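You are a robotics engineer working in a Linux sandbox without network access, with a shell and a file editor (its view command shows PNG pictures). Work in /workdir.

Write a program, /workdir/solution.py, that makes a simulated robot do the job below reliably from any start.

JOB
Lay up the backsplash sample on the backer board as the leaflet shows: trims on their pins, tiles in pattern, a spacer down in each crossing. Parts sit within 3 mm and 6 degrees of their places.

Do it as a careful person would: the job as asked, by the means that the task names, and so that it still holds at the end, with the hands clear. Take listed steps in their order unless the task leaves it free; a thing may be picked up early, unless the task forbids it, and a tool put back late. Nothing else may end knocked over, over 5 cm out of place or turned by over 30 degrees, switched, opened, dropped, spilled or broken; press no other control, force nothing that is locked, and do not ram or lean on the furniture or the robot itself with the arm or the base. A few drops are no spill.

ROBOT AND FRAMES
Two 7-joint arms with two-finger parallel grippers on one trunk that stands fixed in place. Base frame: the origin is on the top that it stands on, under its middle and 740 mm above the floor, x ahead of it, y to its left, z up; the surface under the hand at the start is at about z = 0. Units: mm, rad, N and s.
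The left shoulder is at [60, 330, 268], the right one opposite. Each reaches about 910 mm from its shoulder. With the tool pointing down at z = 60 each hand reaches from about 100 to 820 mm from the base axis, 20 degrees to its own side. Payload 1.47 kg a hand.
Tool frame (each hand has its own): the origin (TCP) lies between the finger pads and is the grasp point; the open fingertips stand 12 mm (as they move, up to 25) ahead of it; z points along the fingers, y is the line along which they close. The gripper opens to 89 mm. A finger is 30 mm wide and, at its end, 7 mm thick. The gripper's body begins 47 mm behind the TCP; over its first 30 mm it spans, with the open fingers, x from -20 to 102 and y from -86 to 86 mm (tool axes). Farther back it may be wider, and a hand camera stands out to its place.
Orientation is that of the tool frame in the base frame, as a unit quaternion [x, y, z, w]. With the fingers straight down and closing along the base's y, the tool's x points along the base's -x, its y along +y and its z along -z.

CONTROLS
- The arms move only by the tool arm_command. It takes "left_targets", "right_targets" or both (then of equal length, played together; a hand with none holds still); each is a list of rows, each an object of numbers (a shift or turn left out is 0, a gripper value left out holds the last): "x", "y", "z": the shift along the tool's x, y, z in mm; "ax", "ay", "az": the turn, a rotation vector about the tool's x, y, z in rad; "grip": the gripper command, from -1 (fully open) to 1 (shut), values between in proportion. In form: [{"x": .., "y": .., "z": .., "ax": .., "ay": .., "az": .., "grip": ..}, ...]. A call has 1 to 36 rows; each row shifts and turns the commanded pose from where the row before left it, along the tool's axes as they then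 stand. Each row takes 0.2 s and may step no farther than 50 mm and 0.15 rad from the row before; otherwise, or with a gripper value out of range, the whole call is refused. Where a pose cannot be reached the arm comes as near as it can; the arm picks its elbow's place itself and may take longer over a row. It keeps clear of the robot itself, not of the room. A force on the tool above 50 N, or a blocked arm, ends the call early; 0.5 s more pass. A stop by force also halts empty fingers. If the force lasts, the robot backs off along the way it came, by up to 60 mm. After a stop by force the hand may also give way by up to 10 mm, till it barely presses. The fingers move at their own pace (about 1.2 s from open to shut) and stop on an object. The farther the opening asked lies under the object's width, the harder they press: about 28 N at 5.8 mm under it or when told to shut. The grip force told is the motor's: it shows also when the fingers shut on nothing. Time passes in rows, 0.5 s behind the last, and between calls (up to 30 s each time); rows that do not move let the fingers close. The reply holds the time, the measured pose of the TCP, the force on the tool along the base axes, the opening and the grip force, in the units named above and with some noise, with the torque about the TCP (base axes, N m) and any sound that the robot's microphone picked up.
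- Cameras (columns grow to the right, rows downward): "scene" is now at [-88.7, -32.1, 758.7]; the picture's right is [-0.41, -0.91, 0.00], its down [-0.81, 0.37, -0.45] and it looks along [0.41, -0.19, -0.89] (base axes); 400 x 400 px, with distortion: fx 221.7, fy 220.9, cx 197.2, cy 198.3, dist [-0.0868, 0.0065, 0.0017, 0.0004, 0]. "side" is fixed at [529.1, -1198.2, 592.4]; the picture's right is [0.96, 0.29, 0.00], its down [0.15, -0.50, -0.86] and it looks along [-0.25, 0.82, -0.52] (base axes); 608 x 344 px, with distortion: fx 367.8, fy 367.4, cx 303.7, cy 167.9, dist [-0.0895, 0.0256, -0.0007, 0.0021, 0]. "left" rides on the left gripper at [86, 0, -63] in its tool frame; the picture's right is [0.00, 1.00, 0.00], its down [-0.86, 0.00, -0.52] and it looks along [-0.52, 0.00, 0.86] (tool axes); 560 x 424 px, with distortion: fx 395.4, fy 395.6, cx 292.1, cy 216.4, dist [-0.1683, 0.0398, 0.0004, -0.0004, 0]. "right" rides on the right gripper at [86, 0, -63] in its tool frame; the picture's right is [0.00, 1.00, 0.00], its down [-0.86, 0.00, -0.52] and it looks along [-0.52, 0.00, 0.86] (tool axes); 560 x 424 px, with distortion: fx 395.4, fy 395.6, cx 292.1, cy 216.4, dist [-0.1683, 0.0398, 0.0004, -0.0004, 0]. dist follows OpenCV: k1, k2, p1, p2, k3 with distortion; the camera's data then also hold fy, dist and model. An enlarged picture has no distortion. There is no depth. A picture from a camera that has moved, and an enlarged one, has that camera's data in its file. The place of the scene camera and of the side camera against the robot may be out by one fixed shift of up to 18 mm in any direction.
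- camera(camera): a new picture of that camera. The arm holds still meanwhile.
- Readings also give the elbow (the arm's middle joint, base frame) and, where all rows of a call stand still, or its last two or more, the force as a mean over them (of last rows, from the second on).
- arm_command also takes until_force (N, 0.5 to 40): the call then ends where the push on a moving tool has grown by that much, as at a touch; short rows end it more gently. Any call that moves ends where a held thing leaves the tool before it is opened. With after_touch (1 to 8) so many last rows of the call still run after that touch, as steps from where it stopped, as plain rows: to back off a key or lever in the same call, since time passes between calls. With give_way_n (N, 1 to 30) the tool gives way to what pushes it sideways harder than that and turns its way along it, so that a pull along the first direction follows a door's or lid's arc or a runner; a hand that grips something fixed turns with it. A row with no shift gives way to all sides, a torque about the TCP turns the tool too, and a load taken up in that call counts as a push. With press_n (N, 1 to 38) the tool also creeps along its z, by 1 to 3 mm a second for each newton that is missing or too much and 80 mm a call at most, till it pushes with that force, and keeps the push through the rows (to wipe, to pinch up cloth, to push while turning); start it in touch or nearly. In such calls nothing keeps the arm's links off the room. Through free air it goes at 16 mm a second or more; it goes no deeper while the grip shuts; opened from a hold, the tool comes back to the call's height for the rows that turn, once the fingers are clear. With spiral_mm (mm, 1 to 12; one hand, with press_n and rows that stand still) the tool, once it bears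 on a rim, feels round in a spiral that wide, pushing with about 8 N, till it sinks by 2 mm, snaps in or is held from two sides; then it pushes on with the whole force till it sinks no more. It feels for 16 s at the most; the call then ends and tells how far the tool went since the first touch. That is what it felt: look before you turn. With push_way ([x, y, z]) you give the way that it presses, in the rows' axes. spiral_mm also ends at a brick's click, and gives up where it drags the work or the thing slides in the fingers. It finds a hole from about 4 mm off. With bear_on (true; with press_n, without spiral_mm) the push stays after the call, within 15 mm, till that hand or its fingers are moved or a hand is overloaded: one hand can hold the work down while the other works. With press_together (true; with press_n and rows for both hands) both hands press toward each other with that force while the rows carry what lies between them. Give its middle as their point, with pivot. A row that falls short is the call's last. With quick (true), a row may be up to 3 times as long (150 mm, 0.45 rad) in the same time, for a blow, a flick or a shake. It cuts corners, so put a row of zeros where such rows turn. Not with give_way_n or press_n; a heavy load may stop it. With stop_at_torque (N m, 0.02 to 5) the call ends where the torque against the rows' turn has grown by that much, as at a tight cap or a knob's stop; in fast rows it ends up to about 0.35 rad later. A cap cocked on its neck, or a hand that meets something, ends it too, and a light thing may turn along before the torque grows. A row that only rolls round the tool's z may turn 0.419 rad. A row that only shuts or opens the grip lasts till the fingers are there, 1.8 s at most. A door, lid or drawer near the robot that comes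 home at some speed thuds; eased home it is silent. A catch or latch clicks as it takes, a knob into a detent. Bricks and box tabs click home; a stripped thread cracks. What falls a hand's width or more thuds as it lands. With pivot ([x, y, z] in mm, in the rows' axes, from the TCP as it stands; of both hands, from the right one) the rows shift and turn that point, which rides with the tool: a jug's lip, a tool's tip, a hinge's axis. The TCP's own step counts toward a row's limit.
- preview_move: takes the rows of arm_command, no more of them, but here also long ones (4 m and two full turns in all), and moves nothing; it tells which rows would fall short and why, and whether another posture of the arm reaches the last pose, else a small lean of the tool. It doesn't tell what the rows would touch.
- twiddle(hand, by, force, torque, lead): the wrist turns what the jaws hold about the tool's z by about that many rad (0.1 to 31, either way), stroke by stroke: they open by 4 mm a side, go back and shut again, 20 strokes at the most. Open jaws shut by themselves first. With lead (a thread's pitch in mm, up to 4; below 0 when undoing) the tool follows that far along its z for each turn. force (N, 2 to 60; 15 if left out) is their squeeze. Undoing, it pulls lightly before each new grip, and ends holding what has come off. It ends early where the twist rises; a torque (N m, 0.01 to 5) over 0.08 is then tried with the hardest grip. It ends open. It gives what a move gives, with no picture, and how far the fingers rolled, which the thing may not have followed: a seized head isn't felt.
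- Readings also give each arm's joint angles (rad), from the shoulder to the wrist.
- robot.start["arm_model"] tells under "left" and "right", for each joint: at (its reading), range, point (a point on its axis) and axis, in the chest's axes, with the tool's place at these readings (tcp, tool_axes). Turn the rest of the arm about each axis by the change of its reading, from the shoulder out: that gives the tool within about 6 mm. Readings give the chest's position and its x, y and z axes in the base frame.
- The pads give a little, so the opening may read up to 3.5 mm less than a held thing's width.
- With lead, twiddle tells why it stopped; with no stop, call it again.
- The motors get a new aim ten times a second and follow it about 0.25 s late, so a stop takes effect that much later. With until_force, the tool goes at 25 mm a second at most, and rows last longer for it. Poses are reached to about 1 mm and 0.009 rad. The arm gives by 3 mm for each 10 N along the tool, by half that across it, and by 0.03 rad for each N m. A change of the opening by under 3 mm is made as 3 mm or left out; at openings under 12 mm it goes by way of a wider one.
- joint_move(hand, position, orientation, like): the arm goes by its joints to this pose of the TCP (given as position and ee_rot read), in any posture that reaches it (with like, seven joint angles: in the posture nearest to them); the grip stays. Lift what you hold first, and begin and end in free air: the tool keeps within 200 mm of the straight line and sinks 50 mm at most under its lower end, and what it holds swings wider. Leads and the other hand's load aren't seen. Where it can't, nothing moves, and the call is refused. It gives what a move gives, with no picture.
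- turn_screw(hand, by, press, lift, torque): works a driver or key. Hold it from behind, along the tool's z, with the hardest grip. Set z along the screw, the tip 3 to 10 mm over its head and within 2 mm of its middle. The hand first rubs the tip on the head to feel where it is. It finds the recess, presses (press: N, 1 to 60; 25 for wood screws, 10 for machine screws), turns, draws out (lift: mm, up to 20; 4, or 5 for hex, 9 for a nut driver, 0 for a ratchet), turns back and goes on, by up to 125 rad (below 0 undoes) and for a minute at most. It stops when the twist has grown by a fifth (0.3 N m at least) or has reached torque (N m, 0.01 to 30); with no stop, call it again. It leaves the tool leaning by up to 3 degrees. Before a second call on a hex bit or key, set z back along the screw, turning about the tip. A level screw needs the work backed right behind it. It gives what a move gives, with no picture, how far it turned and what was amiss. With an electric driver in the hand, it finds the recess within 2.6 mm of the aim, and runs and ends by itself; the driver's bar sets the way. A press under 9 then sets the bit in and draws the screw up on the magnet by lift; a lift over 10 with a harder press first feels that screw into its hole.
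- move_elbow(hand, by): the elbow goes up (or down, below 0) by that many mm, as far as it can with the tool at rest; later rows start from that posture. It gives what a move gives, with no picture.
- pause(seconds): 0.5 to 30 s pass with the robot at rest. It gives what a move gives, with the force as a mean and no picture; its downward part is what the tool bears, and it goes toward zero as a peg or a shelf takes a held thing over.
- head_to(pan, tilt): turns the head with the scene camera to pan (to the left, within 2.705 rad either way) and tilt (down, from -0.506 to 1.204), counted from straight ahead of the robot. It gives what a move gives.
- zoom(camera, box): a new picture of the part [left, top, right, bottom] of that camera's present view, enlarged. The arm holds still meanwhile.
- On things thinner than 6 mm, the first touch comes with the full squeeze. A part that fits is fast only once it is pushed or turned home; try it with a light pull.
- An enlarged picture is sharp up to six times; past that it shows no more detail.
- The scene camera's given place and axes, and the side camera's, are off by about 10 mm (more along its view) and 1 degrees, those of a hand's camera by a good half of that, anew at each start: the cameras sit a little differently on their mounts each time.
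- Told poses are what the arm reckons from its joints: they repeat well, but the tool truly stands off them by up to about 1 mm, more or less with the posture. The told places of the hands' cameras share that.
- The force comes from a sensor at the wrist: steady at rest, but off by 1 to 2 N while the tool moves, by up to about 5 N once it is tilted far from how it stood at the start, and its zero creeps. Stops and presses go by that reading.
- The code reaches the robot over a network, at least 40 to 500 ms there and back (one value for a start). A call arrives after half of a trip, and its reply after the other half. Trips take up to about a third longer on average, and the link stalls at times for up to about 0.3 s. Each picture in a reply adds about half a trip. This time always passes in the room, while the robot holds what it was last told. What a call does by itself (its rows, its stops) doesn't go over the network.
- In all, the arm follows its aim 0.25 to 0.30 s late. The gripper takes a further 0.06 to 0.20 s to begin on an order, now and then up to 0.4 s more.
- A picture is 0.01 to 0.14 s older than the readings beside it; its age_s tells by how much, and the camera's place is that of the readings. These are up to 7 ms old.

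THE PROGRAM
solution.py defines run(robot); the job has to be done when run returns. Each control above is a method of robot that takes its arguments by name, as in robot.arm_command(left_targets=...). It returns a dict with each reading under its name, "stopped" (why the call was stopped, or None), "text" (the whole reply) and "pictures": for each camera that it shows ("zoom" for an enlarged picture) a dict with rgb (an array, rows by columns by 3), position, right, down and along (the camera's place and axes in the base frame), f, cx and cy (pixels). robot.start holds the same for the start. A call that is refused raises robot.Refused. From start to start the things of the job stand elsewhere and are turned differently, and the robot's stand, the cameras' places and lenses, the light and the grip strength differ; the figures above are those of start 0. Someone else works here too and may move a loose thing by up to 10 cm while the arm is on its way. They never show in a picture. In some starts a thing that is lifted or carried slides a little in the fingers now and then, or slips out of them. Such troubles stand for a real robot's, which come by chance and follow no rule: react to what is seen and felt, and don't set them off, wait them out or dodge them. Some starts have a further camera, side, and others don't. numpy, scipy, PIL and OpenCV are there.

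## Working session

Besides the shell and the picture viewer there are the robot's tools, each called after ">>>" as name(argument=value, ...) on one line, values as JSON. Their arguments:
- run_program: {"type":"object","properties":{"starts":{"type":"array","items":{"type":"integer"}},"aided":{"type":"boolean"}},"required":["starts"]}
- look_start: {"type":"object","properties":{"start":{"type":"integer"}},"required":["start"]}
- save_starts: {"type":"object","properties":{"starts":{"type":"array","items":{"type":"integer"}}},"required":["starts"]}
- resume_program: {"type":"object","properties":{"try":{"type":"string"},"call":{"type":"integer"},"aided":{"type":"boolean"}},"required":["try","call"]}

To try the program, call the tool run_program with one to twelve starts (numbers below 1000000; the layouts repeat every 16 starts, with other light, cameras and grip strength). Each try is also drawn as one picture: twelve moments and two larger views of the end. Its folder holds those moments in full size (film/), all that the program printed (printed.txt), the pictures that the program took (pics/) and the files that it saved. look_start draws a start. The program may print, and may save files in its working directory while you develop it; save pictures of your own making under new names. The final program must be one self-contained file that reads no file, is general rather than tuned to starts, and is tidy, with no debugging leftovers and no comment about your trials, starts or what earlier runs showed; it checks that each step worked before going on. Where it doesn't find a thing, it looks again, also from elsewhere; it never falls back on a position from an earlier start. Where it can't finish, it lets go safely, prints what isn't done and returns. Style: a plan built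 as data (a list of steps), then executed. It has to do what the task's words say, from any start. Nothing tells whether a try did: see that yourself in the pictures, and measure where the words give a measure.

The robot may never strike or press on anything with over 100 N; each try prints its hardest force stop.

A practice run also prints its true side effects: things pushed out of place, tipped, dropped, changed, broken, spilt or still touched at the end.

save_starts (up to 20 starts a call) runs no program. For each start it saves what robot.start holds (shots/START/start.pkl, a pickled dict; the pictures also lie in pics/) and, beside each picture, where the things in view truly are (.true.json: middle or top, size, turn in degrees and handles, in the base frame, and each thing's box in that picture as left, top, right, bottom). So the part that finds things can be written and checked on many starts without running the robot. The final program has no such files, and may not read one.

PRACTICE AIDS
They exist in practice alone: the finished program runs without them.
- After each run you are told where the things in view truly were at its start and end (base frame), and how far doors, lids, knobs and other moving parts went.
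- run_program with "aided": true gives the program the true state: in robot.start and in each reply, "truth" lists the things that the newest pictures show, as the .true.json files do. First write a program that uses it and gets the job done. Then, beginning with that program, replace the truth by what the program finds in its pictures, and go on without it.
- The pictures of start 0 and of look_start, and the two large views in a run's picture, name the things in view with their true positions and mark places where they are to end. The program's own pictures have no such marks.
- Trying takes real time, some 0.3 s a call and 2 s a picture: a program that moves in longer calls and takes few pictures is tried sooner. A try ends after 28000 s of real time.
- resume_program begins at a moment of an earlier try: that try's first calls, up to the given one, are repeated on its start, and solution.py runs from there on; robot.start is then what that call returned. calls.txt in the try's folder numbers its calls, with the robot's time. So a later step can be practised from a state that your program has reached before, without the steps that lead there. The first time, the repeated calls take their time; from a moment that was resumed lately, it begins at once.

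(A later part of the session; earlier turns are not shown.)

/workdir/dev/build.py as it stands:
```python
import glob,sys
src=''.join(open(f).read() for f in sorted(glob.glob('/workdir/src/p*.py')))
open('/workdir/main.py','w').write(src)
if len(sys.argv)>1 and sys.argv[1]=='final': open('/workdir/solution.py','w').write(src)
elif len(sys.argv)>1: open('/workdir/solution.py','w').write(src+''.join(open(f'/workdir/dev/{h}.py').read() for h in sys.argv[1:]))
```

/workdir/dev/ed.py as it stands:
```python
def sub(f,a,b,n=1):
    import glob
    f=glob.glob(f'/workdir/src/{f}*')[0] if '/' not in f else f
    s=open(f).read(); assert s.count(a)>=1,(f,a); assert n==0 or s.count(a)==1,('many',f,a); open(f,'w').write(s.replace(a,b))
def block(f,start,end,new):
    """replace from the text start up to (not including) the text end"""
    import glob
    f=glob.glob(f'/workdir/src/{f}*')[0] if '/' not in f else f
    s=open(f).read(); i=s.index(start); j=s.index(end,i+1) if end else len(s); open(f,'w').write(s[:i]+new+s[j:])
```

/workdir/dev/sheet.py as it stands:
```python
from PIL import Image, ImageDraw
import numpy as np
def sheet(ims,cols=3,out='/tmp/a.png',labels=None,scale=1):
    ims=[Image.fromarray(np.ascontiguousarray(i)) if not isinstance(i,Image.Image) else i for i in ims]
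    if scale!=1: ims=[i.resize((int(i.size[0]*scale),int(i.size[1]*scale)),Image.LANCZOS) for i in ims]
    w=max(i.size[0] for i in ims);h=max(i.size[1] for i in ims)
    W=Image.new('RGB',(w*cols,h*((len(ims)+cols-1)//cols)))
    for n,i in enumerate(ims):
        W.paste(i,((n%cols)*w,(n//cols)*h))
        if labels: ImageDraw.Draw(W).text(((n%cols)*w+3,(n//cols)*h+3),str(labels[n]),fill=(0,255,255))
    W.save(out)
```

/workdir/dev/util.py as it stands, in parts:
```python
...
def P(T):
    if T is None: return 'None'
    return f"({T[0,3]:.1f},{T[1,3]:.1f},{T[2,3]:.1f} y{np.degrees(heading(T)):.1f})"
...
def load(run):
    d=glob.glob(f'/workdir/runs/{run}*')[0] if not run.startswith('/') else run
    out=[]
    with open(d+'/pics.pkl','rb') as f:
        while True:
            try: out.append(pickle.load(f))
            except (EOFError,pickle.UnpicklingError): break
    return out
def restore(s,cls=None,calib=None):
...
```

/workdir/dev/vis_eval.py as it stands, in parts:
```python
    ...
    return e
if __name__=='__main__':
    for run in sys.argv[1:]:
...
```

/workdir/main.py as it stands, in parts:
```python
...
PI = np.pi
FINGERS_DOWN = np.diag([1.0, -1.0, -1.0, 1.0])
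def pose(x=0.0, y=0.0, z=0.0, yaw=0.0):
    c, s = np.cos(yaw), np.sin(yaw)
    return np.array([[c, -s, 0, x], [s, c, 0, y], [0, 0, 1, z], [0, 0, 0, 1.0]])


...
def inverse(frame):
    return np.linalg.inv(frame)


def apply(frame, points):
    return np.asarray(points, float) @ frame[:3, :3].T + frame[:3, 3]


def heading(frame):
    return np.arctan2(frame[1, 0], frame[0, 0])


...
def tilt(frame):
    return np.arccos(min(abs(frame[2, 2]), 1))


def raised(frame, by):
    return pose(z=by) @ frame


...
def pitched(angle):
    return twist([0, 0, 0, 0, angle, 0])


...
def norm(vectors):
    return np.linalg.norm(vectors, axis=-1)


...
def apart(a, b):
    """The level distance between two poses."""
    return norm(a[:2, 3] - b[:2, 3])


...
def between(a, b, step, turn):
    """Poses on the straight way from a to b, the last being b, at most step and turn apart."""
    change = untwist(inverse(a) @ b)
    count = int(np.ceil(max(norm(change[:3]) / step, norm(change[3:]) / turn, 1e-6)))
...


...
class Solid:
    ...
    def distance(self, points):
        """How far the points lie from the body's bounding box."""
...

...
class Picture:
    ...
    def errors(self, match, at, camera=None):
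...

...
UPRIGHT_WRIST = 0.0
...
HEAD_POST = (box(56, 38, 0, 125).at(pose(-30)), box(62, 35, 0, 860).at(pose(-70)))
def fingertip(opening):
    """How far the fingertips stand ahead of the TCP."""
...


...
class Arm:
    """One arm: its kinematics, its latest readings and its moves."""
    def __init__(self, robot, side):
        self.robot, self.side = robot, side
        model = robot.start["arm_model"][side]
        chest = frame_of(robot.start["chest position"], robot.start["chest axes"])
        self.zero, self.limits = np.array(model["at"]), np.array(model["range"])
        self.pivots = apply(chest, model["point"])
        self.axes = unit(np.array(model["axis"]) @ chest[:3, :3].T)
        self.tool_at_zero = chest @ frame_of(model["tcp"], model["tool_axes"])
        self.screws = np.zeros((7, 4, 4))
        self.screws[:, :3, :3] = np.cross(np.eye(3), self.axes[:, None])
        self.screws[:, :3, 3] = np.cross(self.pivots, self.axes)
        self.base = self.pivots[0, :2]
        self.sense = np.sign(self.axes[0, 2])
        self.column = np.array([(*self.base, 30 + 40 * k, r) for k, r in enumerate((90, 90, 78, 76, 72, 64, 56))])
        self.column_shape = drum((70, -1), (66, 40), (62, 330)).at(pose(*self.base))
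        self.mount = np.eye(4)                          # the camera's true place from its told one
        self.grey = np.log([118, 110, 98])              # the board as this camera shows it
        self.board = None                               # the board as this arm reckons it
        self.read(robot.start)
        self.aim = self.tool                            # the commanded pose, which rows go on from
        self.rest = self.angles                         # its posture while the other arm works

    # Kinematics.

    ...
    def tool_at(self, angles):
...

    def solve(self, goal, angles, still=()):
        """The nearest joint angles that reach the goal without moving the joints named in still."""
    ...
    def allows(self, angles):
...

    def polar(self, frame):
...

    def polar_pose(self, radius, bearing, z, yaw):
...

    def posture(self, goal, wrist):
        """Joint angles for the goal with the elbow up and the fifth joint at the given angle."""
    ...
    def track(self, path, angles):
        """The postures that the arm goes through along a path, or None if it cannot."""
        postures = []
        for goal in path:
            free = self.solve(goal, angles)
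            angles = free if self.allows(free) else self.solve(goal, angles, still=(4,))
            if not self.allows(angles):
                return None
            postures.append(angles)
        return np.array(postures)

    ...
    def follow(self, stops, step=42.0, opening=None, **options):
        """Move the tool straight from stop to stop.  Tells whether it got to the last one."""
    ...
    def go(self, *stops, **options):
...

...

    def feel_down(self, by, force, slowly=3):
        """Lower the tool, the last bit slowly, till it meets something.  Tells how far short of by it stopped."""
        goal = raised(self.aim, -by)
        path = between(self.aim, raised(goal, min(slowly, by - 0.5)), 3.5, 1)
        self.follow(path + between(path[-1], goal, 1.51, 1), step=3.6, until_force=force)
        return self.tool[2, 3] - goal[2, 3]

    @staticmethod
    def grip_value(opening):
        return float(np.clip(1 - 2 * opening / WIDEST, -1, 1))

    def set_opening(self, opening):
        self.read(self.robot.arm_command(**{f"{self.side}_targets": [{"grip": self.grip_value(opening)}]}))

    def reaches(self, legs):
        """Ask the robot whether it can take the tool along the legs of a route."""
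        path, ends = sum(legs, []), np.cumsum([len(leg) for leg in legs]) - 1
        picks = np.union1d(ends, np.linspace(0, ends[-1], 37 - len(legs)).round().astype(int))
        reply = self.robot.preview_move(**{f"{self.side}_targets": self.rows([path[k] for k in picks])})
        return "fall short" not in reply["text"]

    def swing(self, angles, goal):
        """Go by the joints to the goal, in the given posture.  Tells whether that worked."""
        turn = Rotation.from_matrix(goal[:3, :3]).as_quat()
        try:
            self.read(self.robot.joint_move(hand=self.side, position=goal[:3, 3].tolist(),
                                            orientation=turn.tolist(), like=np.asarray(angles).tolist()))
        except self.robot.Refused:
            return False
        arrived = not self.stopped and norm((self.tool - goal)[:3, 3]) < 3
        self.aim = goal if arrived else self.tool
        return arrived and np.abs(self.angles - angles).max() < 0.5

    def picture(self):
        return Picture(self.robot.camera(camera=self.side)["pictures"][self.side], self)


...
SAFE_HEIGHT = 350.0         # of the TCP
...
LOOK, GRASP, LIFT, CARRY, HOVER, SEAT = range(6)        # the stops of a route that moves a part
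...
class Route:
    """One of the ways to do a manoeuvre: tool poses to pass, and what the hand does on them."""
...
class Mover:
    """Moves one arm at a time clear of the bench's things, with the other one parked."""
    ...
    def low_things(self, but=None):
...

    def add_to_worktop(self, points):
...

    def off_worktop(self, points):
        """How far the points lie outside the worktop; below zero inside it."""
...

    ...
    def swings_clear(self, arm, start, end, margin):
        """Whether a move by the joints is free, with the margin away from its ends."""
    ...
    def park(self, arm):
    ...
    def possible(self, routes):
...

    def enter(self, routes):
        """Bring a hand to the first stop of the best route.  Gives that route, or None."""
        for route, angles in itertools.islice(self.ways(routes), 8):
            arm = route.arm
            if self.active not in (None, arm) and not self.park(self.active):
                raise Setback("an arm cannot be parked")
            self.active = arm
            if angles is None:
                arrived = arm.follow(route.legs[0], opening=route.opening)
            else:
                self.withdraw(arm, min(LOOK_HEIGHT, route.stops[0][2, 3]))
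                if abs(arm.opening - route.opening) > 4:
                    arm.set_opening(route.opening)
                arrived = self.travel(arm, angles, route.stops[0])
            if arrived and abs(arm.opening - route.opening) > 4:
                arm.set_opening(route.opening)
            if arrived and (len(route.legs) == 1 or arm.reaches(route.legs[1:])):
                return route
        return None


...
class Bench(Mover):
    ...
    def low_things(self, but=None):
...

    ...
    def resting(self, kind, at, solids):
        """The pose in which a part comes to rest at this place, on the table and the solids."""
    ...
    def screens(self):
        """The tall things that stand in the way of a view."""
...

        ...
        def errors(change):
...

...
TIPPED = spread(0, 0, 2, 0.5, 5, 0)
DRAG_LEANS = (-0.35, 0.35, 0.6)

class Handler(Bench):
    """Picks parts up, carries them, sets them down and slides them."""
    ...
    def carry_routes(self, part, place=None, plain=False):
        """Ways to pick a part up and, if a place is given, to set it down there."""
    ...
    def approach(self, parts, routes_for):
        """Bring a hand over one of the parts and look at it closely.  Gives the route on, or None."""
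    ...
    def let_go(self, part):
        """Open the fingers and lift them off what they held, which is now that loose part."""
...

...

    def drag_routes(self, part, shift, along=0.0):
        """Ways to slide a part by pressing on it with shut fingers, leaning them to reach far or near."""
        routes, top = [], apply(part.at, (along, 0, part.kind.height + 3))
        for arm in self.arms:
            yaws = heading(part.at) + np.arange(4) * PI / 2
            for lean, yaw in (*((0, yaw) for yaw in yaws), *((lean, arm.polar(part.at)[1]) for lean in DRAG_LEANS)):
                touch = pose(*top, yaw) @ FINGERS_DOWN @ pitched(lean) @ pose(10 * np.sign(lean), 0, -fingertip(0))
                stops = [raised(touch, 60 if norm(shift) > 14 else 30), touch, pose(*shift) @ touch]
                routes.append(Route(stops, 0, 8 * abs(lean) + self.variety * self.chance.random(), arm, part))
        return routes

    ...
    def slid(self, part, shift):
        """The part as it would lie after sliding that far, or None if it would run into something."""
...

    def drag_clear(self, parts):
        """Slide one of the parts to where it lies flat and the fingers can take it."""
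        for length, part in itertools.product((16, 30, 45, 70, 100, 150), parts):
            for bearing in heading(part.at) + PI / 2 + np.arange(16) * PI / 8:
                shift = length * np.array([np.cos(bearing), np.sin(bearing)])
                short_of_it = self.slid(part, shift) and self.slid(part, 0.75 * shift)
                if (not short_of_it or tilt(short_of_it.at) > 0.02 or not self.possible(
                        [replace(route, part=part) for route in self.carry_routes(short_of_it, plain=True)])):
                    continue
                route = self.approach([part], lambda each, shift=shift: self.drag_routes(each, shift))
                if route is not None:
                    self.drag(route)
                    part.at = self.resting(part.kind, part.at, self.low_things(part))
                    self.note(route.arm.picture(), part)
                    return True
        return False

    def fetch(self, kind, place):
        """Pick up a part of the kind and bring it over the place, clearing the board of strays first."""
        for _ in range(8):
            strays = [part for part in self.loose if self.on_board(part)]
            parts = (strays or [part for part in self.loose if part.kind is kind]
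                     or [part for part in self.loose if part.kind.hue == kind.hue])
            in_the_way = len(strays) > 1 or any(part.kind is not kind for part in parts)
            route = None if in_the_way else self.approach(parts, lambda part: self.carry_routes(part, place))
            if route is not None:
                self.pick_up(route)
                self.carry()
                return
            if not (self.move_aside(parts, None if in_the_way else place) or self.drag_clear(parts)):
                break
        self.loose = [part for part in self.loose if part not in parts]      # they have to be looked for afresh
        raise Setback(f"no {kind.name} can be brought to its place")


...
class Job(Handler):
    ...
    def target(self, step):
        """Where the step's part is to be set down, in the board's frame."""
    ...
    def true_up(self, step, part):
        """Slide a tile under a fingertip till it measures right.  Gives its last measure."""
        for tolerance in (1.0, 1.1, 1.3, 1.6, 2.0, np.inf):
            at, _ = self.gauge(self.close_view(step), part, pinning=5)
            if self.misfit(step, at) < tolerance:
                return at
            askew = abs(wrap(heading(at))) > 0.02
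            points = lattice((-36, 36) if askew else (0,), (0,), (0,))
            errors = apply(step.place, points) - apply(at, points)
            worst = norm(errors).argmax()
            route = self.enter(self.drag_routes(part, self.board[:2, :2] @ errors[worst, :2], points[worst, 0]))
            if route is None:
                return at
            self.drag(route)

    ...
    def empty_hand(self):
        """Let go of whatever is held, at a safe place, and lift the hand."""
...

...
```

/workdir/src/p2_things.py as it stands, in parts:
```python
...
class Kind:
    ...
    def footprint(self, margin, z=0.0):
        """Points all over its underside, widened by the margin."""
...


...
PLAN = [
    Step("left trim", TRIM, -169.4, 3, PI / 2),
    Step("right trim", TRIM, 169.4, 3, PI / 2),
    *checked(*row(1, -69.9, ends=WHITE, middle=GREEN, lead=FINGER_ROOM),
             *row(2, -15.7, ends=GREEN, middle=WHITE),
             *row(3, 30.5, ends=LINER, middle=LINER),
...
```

```bash
cd /workdir && grep -v "logfail" runs/016_start214/log.txt | grep -n "" | grep -v "14 routes -> NONE" | awk -F: '1' | grep -n -m1 "travel FAILED" ; grep -v "logfail" runs/016_start214/log.txt | grep -v "14 routes -> NONE" | grep -B25 -A12 -m1 "travel FAILED" | cut -c1-330; tail -12 runs/016_start214/calls.txt; echo; grep -v "logfail" runs/016_start210/log.txt | grep -v "14 routes -> NONE" | grep -B22 -m1 "SETBACK no white" | cut -c1-330
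```

```text
217:222:[   0.0 c0] travel FAILED left (-8.5,111.0,100.0 y102.2) [ 1.87 -0.7  -0.    3.03  0.    0.81 -2.63] [cpu 0.20]
[   0.0 c0] fit_board #89 hits 161/170 pin47 d [ 0.19  0.04 -0.35  0.15 -0.17 -0.05] [cpu 0.03]
[   0.0 c0] fit_board #90 hits 176/202 pin50 d [ 0.32  0.3  -0.5   0.21 -0.17  0.  ] [cpu 0.03]
[   0.0 c0] enter 4 routes -> right cost 0.0 (395.6,-182.3,60.5 y-90.3) (395.6,-182.3,40.5 y-90.3) (381.0,-182.2,40.5 y-90.3) [cpu 0.01]
[   0.0 c0] fit_board #91 hits 149/154 pin41 d [ 0.18  0.12 -0.22  0.19 -0.15  0.06] [cpu 0.03]
[   0.0 c0] fit_board #92 hits 125/128 pin45 d [ 0.11  0.44 -0.69  0.27 -0.24 -0.11] [cpu 0.03]
[   0.0 c0] fit_board #93 hits 127/130 pin45 d [ 0.26  0.19 -0.47  0.26 -0.26 -0.1 ] [cpu 0.03]
[   0.0 c0] enter 6 routes -> right cost 0.0 (346.4,-155.7,78.0 y-90.5) [cpu 0.01]
[   0.0 c0] fit_board #94 hits 283/286 pin77 d [-0.1   0.54 -0.24  0.36 -0.13  0.05] [cpu 0.04]
[   0.0 c0] enter 64 routes -> right cost 2.2 (180.0,-544.2,100.0 y-166.9) (180.0,-544.2,24.1 y-166.9) (180.0,-544.2,69.1 y-166.9) (404.4,-74.0,69.1 y-90.5) (404.4,-74.0,51.1 y-90.5) (404.4,-74.0,36.1 y-90.5) [cpu 0.05]
[   0.0 c0] note wanted (181.5,-544.5,0.0 y13.1) #95 green:1 white:2 blue :0 trim:0 space:6 [cpu 0.06]
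[   0.0 c0] enter 32 routes -> right cost 2.2 (181.5,-544.5,100.0 y-166.9) (181.5,-544.5,24.1 y-166.9) (181.5,-544.5,69.1 y-166.9) (404.4,-74.0,69.1 y-90.5) (404.4,-74.0,51.1 y-90.5) (404.4,-74.0,36.1 y-90.5) [cpu 0.03]
[   0.0 c0] note wanted (180.3,-544.8,0.0 y13.1) #96 green:1 white:2 blue :0 trim:0 space:6 [cpu 0.05]
[   0.0 c0] fit_board #97 hits 114/124 pin42 d [ 0.46  0.3  -0.97  0.73 -0.34  0.26] [cpu 0.02]
[   0.0 c0] fit_board #98 hits 172/190 pin75 d [-0.08  0.29 -0.23  0.35 -0.06  0.07] [cpu 0.03]
[   0.0 c0] enter 4 routes -> right cost 0.0 (450.0,-74.3,60.5 y-90.4) (450.0,-74.3,40.5 y-90.4) (436.0,-74.2,40.5 y-90.4) [cpu 0.01]
[   0.0 c0] fit_board #99 hits 65/65 pin14 d [ 0.45 -0.06 -0.63 -0.03  0.08  0.03] [cpu 0.02]
[   0.0 c0] fit_board #100 hits 86/87 pin26 d [ 0.1   0.06 -0.66  0.09  0.09 -0.03] [cpu 0.02]
[   0.0 c0] enter 3 routes -> right cost 0.0 (393.6,-47.9,78.0 y-90.5) [cpu 0.00]
[   0.0 c0] fit_board #101 hits 136/150 pin72 d [-0.07  0.06 -0.03  0.02 -0.06 -0.15] [cpu 0.03]
[   0.0 c0] enter 32 routes -> NONE [cpu 0.11]
[   0.0 c0] enter 14 routes -> left cost 2.8 (13.3,132.9,98.5 y-103.3 tilt0.0,-20.1) (13.3,132.9,38.5 y-103.3 tilt0.0,-20.1) (-30.7,123.5,38.5 y-103.3 tilt0.0,-20.1) [cpu 0.22]
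[   0.0 c0] note wanted (13.6,132.5,0.0 y101.8) #102 green:1 white:1 blue :0 trim:0 space:6 [cpu 0.06]
[   0.0 c0] enter 14 routes -> left cost 2.8 (13.4,131.6,98.5 y-103.2 tilt-0.0,-20.1) (13.4,131.6,38.5 y-103.2 tilt-0.0,-20.1) (-30.6,122.2,38.5 y-103.2 tilt-0.0,-20.1) [cpu 0.02]
[   0.0 c0] note wanted (-11.7,125.7,0.0 y102.2) #103 green:1 white:1 blue :0 trim:0 space:6 [cpu 0.16]
[   0.0 c0] enter 32 routes -> NONE [cpu 0.50]
[   0.0 c0] travel FAILED left (-8.5,111.0,100.0 y102.2) [ 1.87 -0.7  -0.    3.03  0.    0.81 -2.63] [cpu 0.20]
[   0.0 c0] travel FAILED left (-8.5,111.0,100.0 y102.2) [ 1.87 -0.7  -0.    3.03  0.    0.81 -2.63] [cpu 0.18]
[   0.0 c0] enter 32 routes -> NONE [cpu 0.81]
[   0.0 c0] enter 32 routes -> NONE [cpu 0.25]
[   0.0 c0] enter 32 routes -> NONE [cpu 0.38]
[   0.0 c0] enter 32 routes -> NONE [cpu 0.37]
[   0.0 c0] enter 32 routes -> NONE [cpu 0.45]
[   0.0 c0] enter 32 routes -> NONE [cpu 0.24]
[   0.0 c0] enter 32 routes -> NONE [cpu 0.40]
[   0.0 c0] travel FAILED left (-8.5,111.0,100.0 y102.2) [ 1.87 -0.7  -0.    3.03  0.    0.81 -2.63] [cpu 0.19]
[   0.0 c0] travel FAILED left (-8.5,111.0,100.0 y102.2) [ 1.87 -0.7  -0.    3.03  0.    0.81 -2.63] [cpu 0.20]
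[   0.0 c0] enter 32 routes -> NONE [cpu 0.72]
[   0.0 c0] travel FAILED left (-8.5,111.0,100.0 y102.2) [ 1.87 -0.7  -0.    3.03  0.    0.81 -2.63] [cpu 0.20]
952 1505.2 s arm_command
953 1507.8 s arm_command
954 1507.8 s preview_move
955 1507.9 s camera
956 1509.3 s arm_command
957 1509.3 s preview_move
958 1510.4 s arm_command
959 1511.7 s arm_command
960 1513.1 s arm_command
961 1514.3 s arm_command
962 1514.4 s camera
963 1516.7 s arm_command

[   0.0 c0] note wanted (193.3,260.7,0.0 y111.1) #117 green:1 white:2 blue :0 trim:0 space:6 [cpu 0.04]
[   0.0 c0] fit_board #118 hits 95/96 pin26 d [-0.16 -0.21  0.53  0.37  0.03  0.04] [cpu 0.02]
[   0.0 c0] fit_board #119 hits 99/104 pin20 d [-0.06 -0.2   0.3   0.53 -0.13 -0.04] [cpu 0.02]
[   0.0 c0] enter 4 routes -> right cost 0.0 (443.6,-102.5,60.5 y-90.8) (443.6,-102.5,40.5 y-90.8) (429.3,-102.2,40.5 y-90.8) [cpu 0.01]
[   0.0 c0] fit_board #120 hits 42/47 pin9 d [ 0.16  0.11 -0.25  0.05  0.05 -0.42] [cpu 0.02]
[   0.0 c0] fit_board #121 hits 47/48 pin10 d [ 0.14  0.01  0.66 -0.05 -0.05 -0.21] [cpu 0.02]
[   0.0 c0] enter 3 routes -> right cost 0.0 (387.0,-75.8,78.0 y-91.2) [cpu 0.00]
[   0.0 c0] fit_board #122 hits 136/143 pin74 d [ 0.37 -0.59  0.61  0.09 -0.24 -0.08] [cpu 0.02]
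[   0.0 c0] enter 32 routes -> NONE [cpu 0.01]
[   0.0 c0] enter 14 routes -> right cost 4.8 (84.4,-11.0,97.9 y85.6 tilt0.0,-34.4) (84.4,-11.0,37.9 y85.6 tilt0.0,-34.4) (112.7,-20.8,37.9 y85.6 tilt0.0,-34.4) [cpu 0.03]
[   0.0 c0] note wanted (84.3,-4.0,0.0 y92.8) #123 green:1 white:1 blue :0 trim:0 space:6 [cpu 0.04]
[   0.0 c0] SETBACK a white tile lies otherwise than it seemed
[   0.0 c0] enter 250 routes -> right cost -12.0 (331.0,-206.4,170.0 y-30.0) [cpu 0.02]
[   0.0 c0] fit_board #124 hits 544/648 pin204 d [-0.41 -0.29 -0.41 -0.05  0.31 -0.08] [cpu 0.05]
[   0.0 c0] note #124 green:1 white:1 blue :0 trim:0 space:6 [cpu 0.32]
[   0.0 c0] enter 247 routes -> right cost -12.0 (369.3,-321.4,170.0 y-60.0) [cpu 0.02]
[   0.0 c0] fit_board #125 hits 691/896 pin328 d [ 0.85 -0.36  0.25 -0.07 -0.07 -0.1 ] [cpu 0.05]
[   0.0 c0] note #125 green:1 white:1 blue :0 trim:0 space:6 [cpu 0.44]
[   0.0 c0] enter 250 routes -> right cost -12.0 (217.4,-20.5,170.0 y60.0) [cpu 0.02]
[   0.0 c0] fit_board #126 hits 365/414 pin197 d [-0.09 -1.02 -0.15 -0.41  0.35 -0.21] [cpu 0.03]
[   0.0 c0] note #126 green:1 white:1 blue :0 trim:0 space:6 [cpu 0.12]
[   0.0 c0] enter 32 routes -> NONE [cpu 0.01]
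[   0.0 c0] SETBACK no white tile can be brought to its place
```

View /workdir/runs/016_start214/film.png

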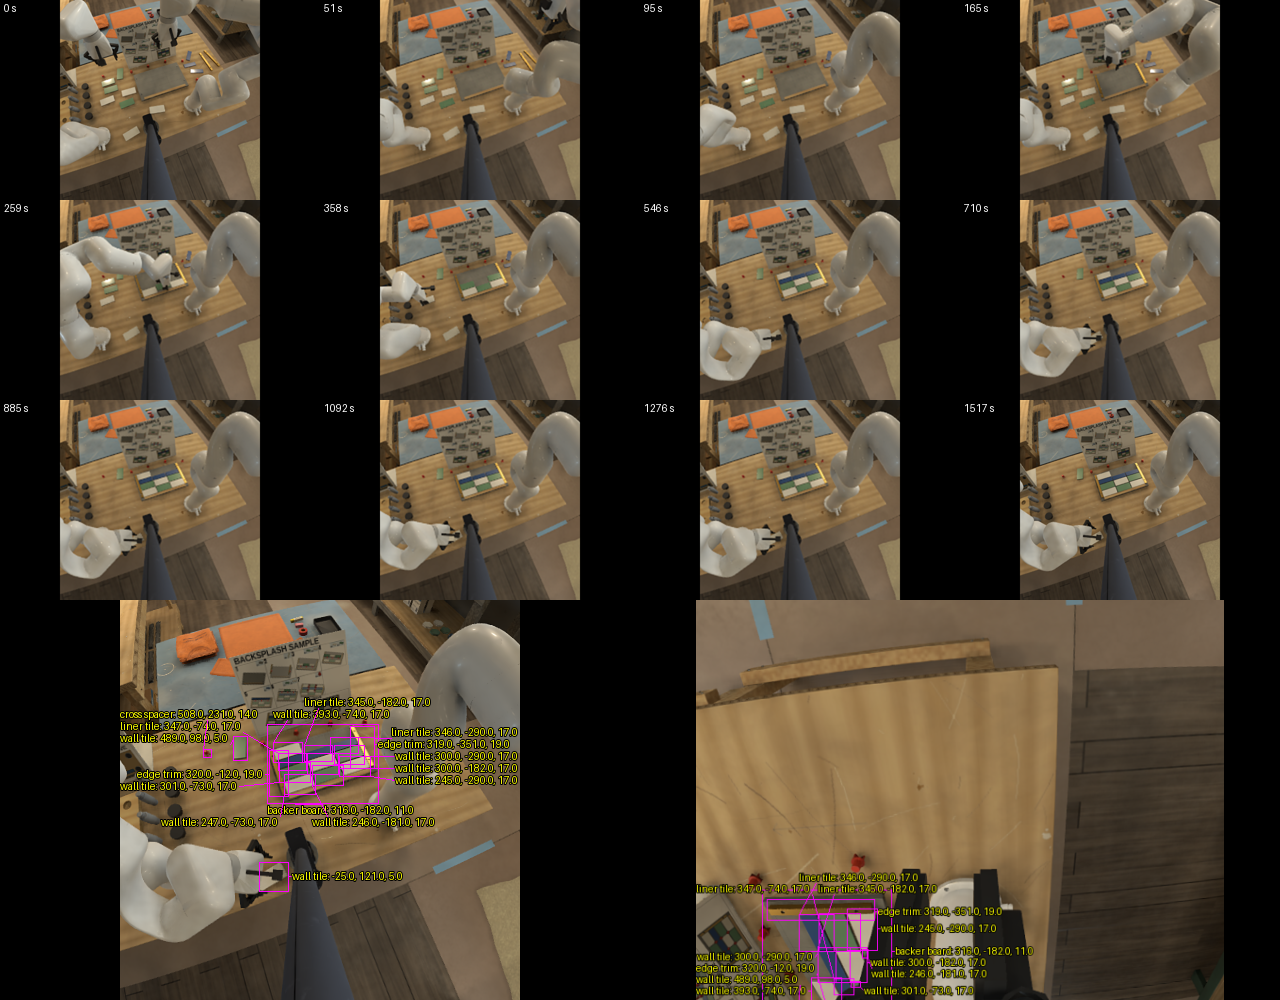

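```bash
cd /workdir && cat dev/plan_test.py; ls shots | head -40; ls runs/*/pics.pkl; python3 -c "
import json,glob
print(json.load(open(glob.glob('shots/2/pics/*scene.true.json')[0])))" | cut -c1-1500
```

```text
import sys; sys.path.insert(0,'/workdir/dev')
from util import *
def fake_swing(self,angles,goal): self.angles=np.array(angles); self.aim=self.tool=goal; self.n=getattr(self,'n',0)+1; return True
def fake_follow(self,stops,**k):
    self.angles=self.solve(stops[-1],self.angles); self.aim=self.tool=stops[-1]; return True
Arm.swing=fake_swing; Arm.follow=fake_follow
_t=Mover.travel
def travel(self,arm,angles,goal):
    log=[]; sc=Mover.swings_clear
    def rec(s,a,st,en,m):
        r=sc(s,a,st,en,m); ps=np.linspace(st,en,40); tall,low=s.slack(a,ps,hand_balls(a.opening)); pl=a.tool_at(ps)
        log.append(f"    {P(pl[0])}{'F' if abs(st[4])>1 else ''}->{P(pl[-1])}{'F' if abs(en[4])>1 else ''} {r} tall {tall[0]:.0f} {tall.min():.0f}@{tall.argmin()} {tall[-1]:.0f} low {low[0]:.0f} {low.min():.0f}@{low.argmin()} sunk {min(pl[0,2,3],pl[-1,2,3])-pl[:,2,3].min():.0f}"); return r
    Mover.swings_clear=rec; r=_t(self,arm,angles,goal); Mover.swings_clear=sc
    if not r and os.environ.get('V') and travel.n<int(os.environ['V']): print(arm.side,'\n'+'\n'.join(log[:14])); travel.n+=1
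    return r
import os
travel.n=0
if os.environ.get("V"): Mover.travel=travel
for run in sys.argv[1:]:
    S=load(run); S=[s for s in S if not s['laid']]; b,pic=restore(S[-1]); b.note(pic); print([k.name for k in b.lacking()],end=" ")
    for arm in b.arms:
        be=np.sign(arm.base[1])*np.radians(95); arm.rest=arm.angles=arm.posture(arm.polar_pose(400,be,400,be),0.0); arm.aim=arm.tool=arm.tool_at(arm.rest); arm.opening=60
    b.is_table[:]=True; b.active=None
    out=[]
    for step in PLAN:
        t=time.time()
        place=b.board@b.target(step); parts=[p for p in b.loose if p.kind is step.kind]
        if not parts: continue
        w=next(b.ways([r for p in parts for r in b.carry_routes(p,place)]),None)
        if w is None:
            part=parts[0]; g=b.possible(b.carry_routes(part)); spot=None; k=0
            for k,s in enumerate(itertools.islice(b.free_spots(part,(part.at+place)[:3,3]/2),120*g)):
                if b.possible(b.carry_routes(Part(part.kind,s),place,True)) and b.possible(b.carry_routes(part,s)): spot=s; break
            out.append(f'[{step.kind.name[:5]} {P(part.at)} '+(f'relay k={k}' if spot is not None else 'NOSPOT' if g else 'NOGRASP')+f' {time.time()-t:.0f}s]')
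        else:
            r,q=w; part=r.part; arm=r.arm; b.active=arm
            ok=q is None or b.travel(arm,q,r.stops[0])
            qq=arm.track(sum(r.legs[1:],[]),arm.angles if q is None else q)[-1]
            arm.angles=qq; arm.aim=arm.tool=r.stops[-1]; arm.follow([raised(arm.aim,35)]); ok2=b.park(arm)
            if not ok2: arm.angles=arm.rest; arm.aim=arm.tool=arm.tool_at(arm.rest)
            out.append(f"{r.arm.side[0]}{'F' if q is not None and abs(q[4])>1 else ''}{r.cost:.0f}"+('' if ok else '!GO')+('' if ok2 else '!PARK')+(f'({time.time()-t:.0f}s)' if time.time()-t>3 else ''))
        b.loose.remove(part); b.laid[step]=step.place
    print(run,P(b.board),' '.join(out),flush=True)
0
1
10
11
12
13
14
15
2
3
4
5
6
7
8
9
runs/008_start100/pics.pkl
runs/008_start101/pics.pkl
runs/008_start103/pics.pkl
runs/008_start104/pics.pkl
runs/008_start106/pics.pkl
runs/008_start107/pics.pkl
runs/009_start0/pics.pkl
runs/009_start100/pics.pkl
runs/009_start103/pics.pkl
runs/010_start0/pics.pkl
runs/010_start100/pics.pkl
runs/010_start103/pics.pkl
runs/012_start200/pics.pkl
runs/012_start201/pics.pkl
runs/012_start202/pics.pkl
runs/012_start203/pics.pkl
runs/012_start204/pics.pkl
runs/012_start205/pics.pkl
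runs/012_start206/pics.pkl
runs/012_start207/pics.pkl
{'time_s': 0.0, 'things': [{'name': 'backer board', 'centre': [307.0, -209.0, 11.0], 'size': [370.0, 230.0, 22.0], 'yaw': -91.0, 'tilt': 0, 'foot_top_z': [0.0, 22.0], 'box': [164, 190, 277, 266]}, {'name': 'edge trim', 'centre': [340.0, -569.0, 6.0], 'size': [16.0, 196.0, 12.0], 'yaw': -89.0, 'tilt': 0, 'foot_top_z': [0.0, 12.0], 'box': [284, 178, 313, 217]}, {'name': 'edge trim', 'centre': [269.0, -608.0, 6.0], 'size': [16.0, 196.0, 12.0], 'yaw': 90.0, 'tilt': 0, 'foot_top_z': [0.0, 12.0], 'box': [300, 188, 331, 229]}, {'name': 'wall tile', 'centre': [245.0, -479.0, 5.0], 'size': [104.0, 50.0, 9.0], 'yaw': -120.0, 'tilt': 0, 'foot_top_z': [0.0, 9.0], 'box': [276, 212, 304, 227]}, {'name': 'wall tile', 'centre': [448.0, 200.0, 5.0], 'size': [104.0, 50.0, 9.0], 'yaw': -88.0, 'tilt': 0, 'foot_top_z': [0.0, 9.0], 'box': [92, 211, 120, 229]}, {'name': 'wall tile', 'centre': [298.0, 203.0, 5.0], 'size': [104.0, 50.0, 9.0], 'yaw': -100.0, 'tilt': 0, 'foot_top_z': [0.0, 9.0], 'box': [91, 247, 123, 265]}, {'name': 'wall tile', 'centre': [563.0, 295.0, 5.0], 'size': [104.0, 50.0, 9.0], 'yaw': 73.0, 'tilt': 0, 'foot_top_z': [0.0, 9.0], 'box': [67, 196, 96, 208]}, {'name': 'wall tile', 'centre': [279.0, 91.0, 5.0], 'size': [104.0, 50.0, 9.0], 'yaw': 7.0, 'tilt': 0, 'foot_top_z': [0.0, 9.0], 'box': [129, 237, 151, 269]}, {'name': 'wall tile', 'centre': [375.0, 217.0, 5.0], 'size': [104.0, 50.0, 9.0], 'yaw': -88.0, 'tilt': 0, 'foot_top_z': [0.0, 9.0], 'box': [87, 227, 118, 249]}, {'name':
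```

```bash
cd /workdir && cat > dev/sim.py <<'E'
"""Kinematic dry runs of fetch with perfect perception. usage: sim.py seed count [V]"""
import sys,os; sys.path.insert(0,'/workdir/dev')
from util import *
LOG=[]
def fake_swing(self,angles,goal):
    self.angles=np.array(angles); self.aim=self.tool=goal; return True
def fake_follow(self,stops,step=42.0,opening=None,**k):
    path=[self.aim]
    for s in stops: path+=between(path[-1],s,30,0.14)
    q=self.track(path[1:],self.angles)
    if opening is not None: self.opening=opening
    if q is None: LOG.append('follow-fail '+P(stops[-1])); return False
    self.angles=q[-1]; self.aim=self.tool=stops[-1]; return True
Arm.swing=fake_swing; Arm.follow=fake_follow; Arm.reaches=lambda s,l:True; Arm.picture=lambda s:None
def so(s,o): s.opening=o
Arm.set_opening=so
def fd(s,by,force,slowly=3):
    s.follow([raised(s.aim,-min(by,{12:7}.get(by,by)))]); return 0
Arm.feel_down=fd
class Sim(Job):
    def note(s,pic,wanted=None):
        if wanted is not None:
            j=s.rng.normal(size=3)*(0.7,0.7,0.005)*s.jitter; wanted.at=pose(j[0],j[1])@wanted.at@pose(yaw=j[2])
    def pick_up(s,route):
        route.arm.go(route.stops[GRASP]); route.arm.opening=route.part.kind.width; s.loose.remove(route.part); s.held=route
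        LOG.append(f"pick {route.arm.side[0]}{'F' if abs(route.arm.angles[4])>1.2 else ''} {P(route.stops[GRASP])}")
    def put_down(s,part,tool):
        s.held.arm.go(tool); s.let_go(part); LOG.append(f'down {P(part.at)}')
    def recover(s,step): s.empty_hand()
_d=Handler.drag
def drag(route):
    _d(route); LOG.append(f"drag {route.arm.side[0]} lean {np.degrees(tilt(route.stops[1])):.0f} to {P(route.part.at)}")
Handler.drag=staticmethod(drag)
_t=Mover.travel
def travel(s,arm,q,goal):
    r=_t(s,arm,q,goal)
    if not r: LOG.append(f'travel-fail {P(arm.aim)}->{P(goal)}')
    return r
Mover.travel=travel
def states():
    f='/tmp/states.pkl'
    if not os.path.exists(f):
        out={}
        for d in sorted(glob.glob('/workdir/runs/*/pics.pkl')):
            run=d.split('/')[-2]; S=[s for s in load(run) if not s['laid'] and s.get('worktop') is not None]
            S=[s for s in S if len(s['loose'])==20]
            if S: out[int(run.split('start')[1])%16]=S[-1]
        pickle.dump(out,open(f,'wb'))
    return pickle.load(open(f,'rb'))
def setup(st,rng):
    b,pic=restore(st,Sim); b.rng=rng; b.jitter=1
    for arm in b.arms:
        be=np.sign(arm.base[1])*np.radians(95); arm.rest=arm.angles=arm.posture(arm.polar_pose(400,be,400,be),0.0); arm.aim=arm.tool=arm.tool_at(arm.rest); arm.opening=60
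    b.active=None; b.is_table[:]=(b.cells[:,0]>-60)&(b.off_worktop(b.cells)<0)
    return b
def hard(b,at):
    rs=[a.polar(at)[0] for a in b.arms]
    return min(rs)<215 or min(rs)>700 or HEAD_POST[0].distance(at[:3,3])<120 or b.screens()[-1].distance(at[:3,3])<70
def case(seed):
    rng=np.random.default_rng(seed); ST=states(); lay=list(ST)[rng.integers(len(ST))]; b=setup(ST[lay],rng)
    for _ in range(500):
        part=b.loose[rng.integers(20)]; a=rng.uniform(0,2*PI); d=rng.uniform(0,100)
        at=pose(d*np.cos(a),d*np.sin(a))@part.at@pose(yaw=rng.uniform(-.6,.6))
        pts=apply(at,part.kind.footprint(4,1))
        if (hard(b,at) or rng.random()<0.02) and pts[:,0].min()>-75 and min(s.distance(pts).min() for s in b.low_things(part)+[*HEAD_POST,b.screens()[-1]])>0 and min(norm(pts[:,:2]-x.base).min() for x in b.arms)>66: break
    part.at=at; b.add_to_worktop(apply(at,part.kind.footprint(0)))
    steps=[s for s in PLAN if s.kind is part.kind]; step=steps[-1]
    for s in PLAN[:PLAN.index(step)]:
        b.loose.remove([p for p in b.loose if p.kind is s.kind and p is not part][0]); b.laid[s]=s.place
    return lay,b,part,step
def attempt(seed):
    lay,b,part,step=case(seed); LOG.clear(); t=time.process_time(); head=f"{seed} L{lay} {part.kind.name} {P(part.at)} r{min(a.polar(part.at)[0] for a in b.arms):.0f}"; ok=False
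    for k in range(4):
        b.variety=k//2*2.0
        try: b.fetch(step.kind,b.board@b.target(step)); ok=True; break
        except Setback as e:
            LOG.append('SETBACK '+str(e)); b.empty_hand()
            if not any(p.kind is step.kind for p in b.loose): b.loose.append(part)
    if ok: b.held=None; ok=b.park(b.active) or LOG.append('NOPARK')
    return ok,head,time.process_time()-t
if __name__=='__main__':
    seeds=range(int(sys.argv[1]),int(sys.argv[2])) if len(sys.argv)==3 and ',' not in sys.argv[1] else [int(x) for x in sys.argv[1].split(',') if x]
    bad=[]; T=[]
    for seed in seeds:
        ok,head,t=attempt(seed); T.append(t)
        if not ok: bad.append(seed)
        if not ok or t>8 or os.environ.get('V') or any('SETB' in l or 'fail' in l for l in LOG): print('ok ' if ok else 'BAD',head,f'{t:.0f}s',' | '.join(LOG)[:int(os.environ.get('W',260))],flush=True)
    print('bad',len(bad),'of',len(T),','.join(map(str,bad)),'mean cpu %.1f'%np.mean(T))
E
python3 dev/build.py; python3 -c "
import sys; sys.path.insert(0,'dev'); import sim; print(list(sim.states()))"; (timeout 500 python3 dev/sim.py 0 60 > /tmp/s0.txt 2>&1 &  timeout 500 python3 dev/sim.py 60 120 > /tmp/s1.txt 2>&1; wait); cat /tmp/s0.txt /tmp/s1.txt
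```

```text
[8, 9, 10, 11, 12, 13, 14, 15]
ok  3 L14 white tile (23.6,111.7,0.0 y-19.5) r221 12s travel-fail (25.0,728.6,400.0 y95.0)->(23.6,111.7,100.0 y-19.5) | travel-fail (25.0,728.6,400.0 y95.0)->(23.6,111.7,100.0 y-19.5) | travel-fail (25.0,728.6,400.0 y95.0)->(23.6,111.7,100.0 y-19.5) | pick l (10.5,117.1,24.1 y-19.7) | down (112.1,9.6,0.0 y-90.4) 
BAD 20 L15 blue liner (66.4,-433.2,0.0 y163.9) r103 6s SETBACK no blue liner can be brought to its place | SETBACK no blue liner can be brought to its place | SETBACK no blue liner can be brought to its place | SETBACK no blue liner can be brought to its place
BAD 32 L15 white tile (48.5,-230.8,0.0 y5.8) r100 5s SETBACK no white tile can be brought to its place | SETBACK no white tile can be brought to its place | SETBACK no white tile can be brought to its place | SETBACK no white tile can be brought to its place
BAD 89 L14 white tile (42.4,66.8,0.0 y-18.3) r264 6s SETBACK no white tile can be brought to its place | SETBACK no white tile can be brought to its place | SETBACK no white tile can be brought to its place | SETBACK no white tile can be brought to its place
BAD 101 L10 white tile (105.4,414.9,0.0 y154.3) r96 5s SETBACK no white tile can be brought to its place | SETBACK no white tile can be brought to its place | SETBACK no white tile can be brought to its place | SETBACK no white tile can be brought to its place
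ok  104 L13 white tile (42.1,-169.5,0.0 y144.0) r161 1s travel-fail (25.0,-728.4,400.0 y-95.0)->(42.1,-169.5,100.0 y144.0) | pick rF (42.9,-169.8,24.1 y-36.0)
bad 2 of 60 89,101 mean cpu 0.4
```

```bash
cd /workdir && sed -i "s/ and s.get('worktop') is not None\]/]/" dev/sim.py && rm /tmp/states.pkl && python3 -c "
import sys; sys.path.insert(0,'dev'); import sim; print(list(sim.states()))"; cat /tmp/s0.txt | tail -2; for s in $(seq 33 59); do timeout 40 python3 - <<E || echo TIMEOUT $s
import sys; sys.path.insert(0,'dev'); import sim,pickle
st=pickle.load(open('/tmp/states.pkl','rb')); st={k:st[k] for k in range(8,16)}; sim.states=lambda:st
l,b,p,s=sim.case($s); print($s,l,p.kind.name,sim.P(p.at),end=' ',flush=True); print(sim.attempt($s)[::2])
E
done 2>&1 | grep -a "TIMEOUT\|False"
```

```text
[0, 4, 7, 8, 9, 10, 11, 12, 13, 14, 15]
BAD 20 L15 blue liner (66.4,-433.2,0.0 y163.9) r103 6s SETBACK no blue liner can be brought to its place | SETBACK no blue liner can be brought to its place | SETBACK no blue liner can be brought to its place | SETBACK no blue liner can be brought to its place
BAD 32 L15 white tile (48.5,-230.8,0.0 y5.8) r100 5s SETBACK no white tile can be brought to its place | SETBACK no white tile can be brought to its place | SETBACK no white tile can be brought to its place | SETBACK no white tile can be brought to its place
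34 8 white tile (10.8,-135.8,0.0 y67.3) TIMEOUT 34
42 8 white tile (-5.3,167.3,0.0 y135.9) TIMEOUT 42
```

```bash
cd /workdir && python3 - <<'E'
import sys; sys.path.insert(0,'dev')
from ed import *
block('p5','    @staticmethod\n    def postures_above','    def travel','''    @staticmethod
    def postures_round(arm, posture, sideways):
        """Postures above a given one and, if so wished, beside it."""
        tool = arm.tool_at(posture)
        radius, bearing = arm.polar(tool)
        radii = np.unique([radius, *np.clip([radius - 100, radius + 130], 300, 530)])
        places = [(r, bearing, z) for z in (SAFE_HEIGHT + 20, 300, 210, 130) if z > tool[2, 3] for r in radii]
        places += [(r, bearing + aside / r, tool[2, 3] + 20) for r in radii for aside in (-150, -60, 60, 150) if sideways]
        ways = [arm.solve(arm.polar_pose(*place, heading(tool)), posture, still=(4,)) for place in places]
        ways += [arm.posture(arm.polar_pose(r, bearing, SAFE_HEIGHT + 25, yaw), UPRIGHT_WRIST)
                 for r, yaw in ((np.clip(radius, 300, 530), heading(tool)), (330, bearing))]
        return [way for way in ways if arm.allows(way)]

    def chain(self, arm, end):
        """The shortest list of postures by which the arm can swing to the end, or None."""
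        for margin, sideways in ((25, False), (6, False), (6, True)):
            chains, unreached = [[arm.angles]], None
            for chain in chains:
                if self.swings_clear(arm, chain[-1], end, margin):
                    return [*chain, end]
                if unreached is None:
                    unreached = [way for each in (arm.angles, end) for way in self.postures_round(arm, each, sideways)]
                    unreached += arm.trail[-8:] * sideways
                free = [self.swings_clear(arm, chain[-1], way, margin) for way in unreached]
                chains += [[*chain, way] for way in itertools.compress(unreached, free)]
                unreached = [way for way, reached in zip(unreached, free) if not reached]
        return None

''')
sub('p5','''        postures = []
        for start, end in zip(chain, chain[1:]):''','''        arm.trail += chain
        postures = []
        for start, end in zip(chain, chain[1:]):''')
sub('p5','''            if angles is None:
                arrived = arm.follow(''','''            if angles is None:
                arm.trail.append(arm.angles)
                arrived = arm.follow(''')
sub('p4','''        self.rest = self.angles                         # its posture while the other arm works
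''','''        self.rest = self.angles                         # its posture while the other arm works
        self.trail = []                                 # postures that it came by, as a way back
''')
block('p7','    def drag_routes','    @staticmethod\n    def drag(','''    def touches(self, part, alongs, leans):
        """Poses, in a part's frame and with their costs, in which shut fingers can press on it."""
        yaws = [*(heading(part.at) + np.arange(8) * PI / 4), *(arm.polar(part.at)[1] for arm in self.arms)]
        return [(inverse(part.at) @ pose(*apply(part.at, (along, 0, part.kind.height + 3)), yaw) @ FINGERS_DOWN
                 @ pitched(lean) @ pose(10 * np.sign(lean), 0, -fingertip(0)), 8 * abs(lean) + abs(along) / 8 + k % 2 / 2)
                for along in alongs for lean in leans for k, yaw in enumerate(yaws)]

    def drag_routes(self, part, shift, touches):
        """Ways to slide a part under the fingertips."""
        return [Route([raised(part.at @ touch, 60 if norm(shift) > 14 else 30), part.at @ touch, pose(*shift) @ part.at @ touch],
                      0, cost + self.variety * self.chance.random(), part=part) for touch, cost in touches]

''')
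block('p7','    def drag_clear','    def fetch','''    def drag_clear(self, parts):
        """Slide one of the parts, toward the board if it may be, to where it lies flat and can be taken."""
        for part in parts:
            end = max(part.kind.body.half[0] - 15, 0)
            touches = [touch for touch in self.touches(part, {0, -end, end}, DRAG_LEANS)
                       if self.possible(self.drag_routes(part, (0, 0), [touch]))]
            shifts = [apply(pose(yaw=heading(part.at) + k * PI / 8), (length, 0, 0))[:2]
                      for length in (16, 30, 45, 70, 100, 150) for k in range(16) if touches]
            for shift in sorted(shifts, key=lambda s: norm(s) + 0.6 * apart(pose(*s) @ part.at, self.board)):
                short_of_it = self.slid(part, shift) and self.slid(part, 0.75 * shift)
                if (not short_of_it or tilt(short_of_it.at) > 0.02 or not self.possible(
                        [replace(route, part=part) for route in self.carry_routes(short_of_it, plain=True)])):
                    continue
                route = self.approach([part], lambda each: self.drag_routes(each, shift, touches))
                if route is not None:
                    self.drag(route)
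                    part.at = self.resting(part.kind, part.at, self.low_things(part))
                    self.note(route.arm.picture(), part)
                    return True
        return False

''')
sub('p7','DRAG_LEANS = (-0.35, 0.35, 0.6)','DRAG_LEANS = (0, -0.35, 0.35, 0.6)')
sub('p8','''            route = self.enter(self.drag_routes(part, self.board[:2, :2] @ errors[worst, :2], points[worst, 0]))''','''            touches = self.touches(part, points[worst, :1], DRAG_LEANS)
            route = self.enter(self.drag_routes(part, self.board[:2, :2] @ errors[worst, :2], touches))''')
E
python3 dev/build.py; cat > dev/S <<'E'
#!/bin/bash
# S from to : run sim on two cores
m=$(( ($1+$2)/2 )); cd /workdir
(timeout ${T:-560} python3 dev/sim.py $1 $m > /tmp/s0.txt 2>&1 & timeout ${T:-560} python3 dev/sim.py $m $2 > /tmp/s1.txt 2>&1; wait); cat /tmp/s0.txt /tmp/s1.txt
E
chmod +x dev/S; export OMP_NUM_THREADS=1; dev/S 0 300
```

```text
bad 0 of 150  mean cpu 0.3
ok  184 L8 white tile (-12.2,169.9,0.0 y93.6) r176 96s drag r lean 20 to (-6.5,185.0,0.0 y93.7) | drag r lean 20 to (6.6,175.9,-0.0 y93.3) | drag r lean 20 to (19.3,166.5,-0.0 y94.3) | pick lF (20.2,164.5,24.1 y-86.0) | down (196.8,-34.3,0.0 y-1.6) | pick r (196.5,-34.0,24.1 y-1.3)
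ok  190 L8 spacer (686.7,16.4,0.0 y11.0) r701 13s pick l (681.2,19.6,38.9 y-34.4)
bad 0 of 150  mean cpu 0.9
```

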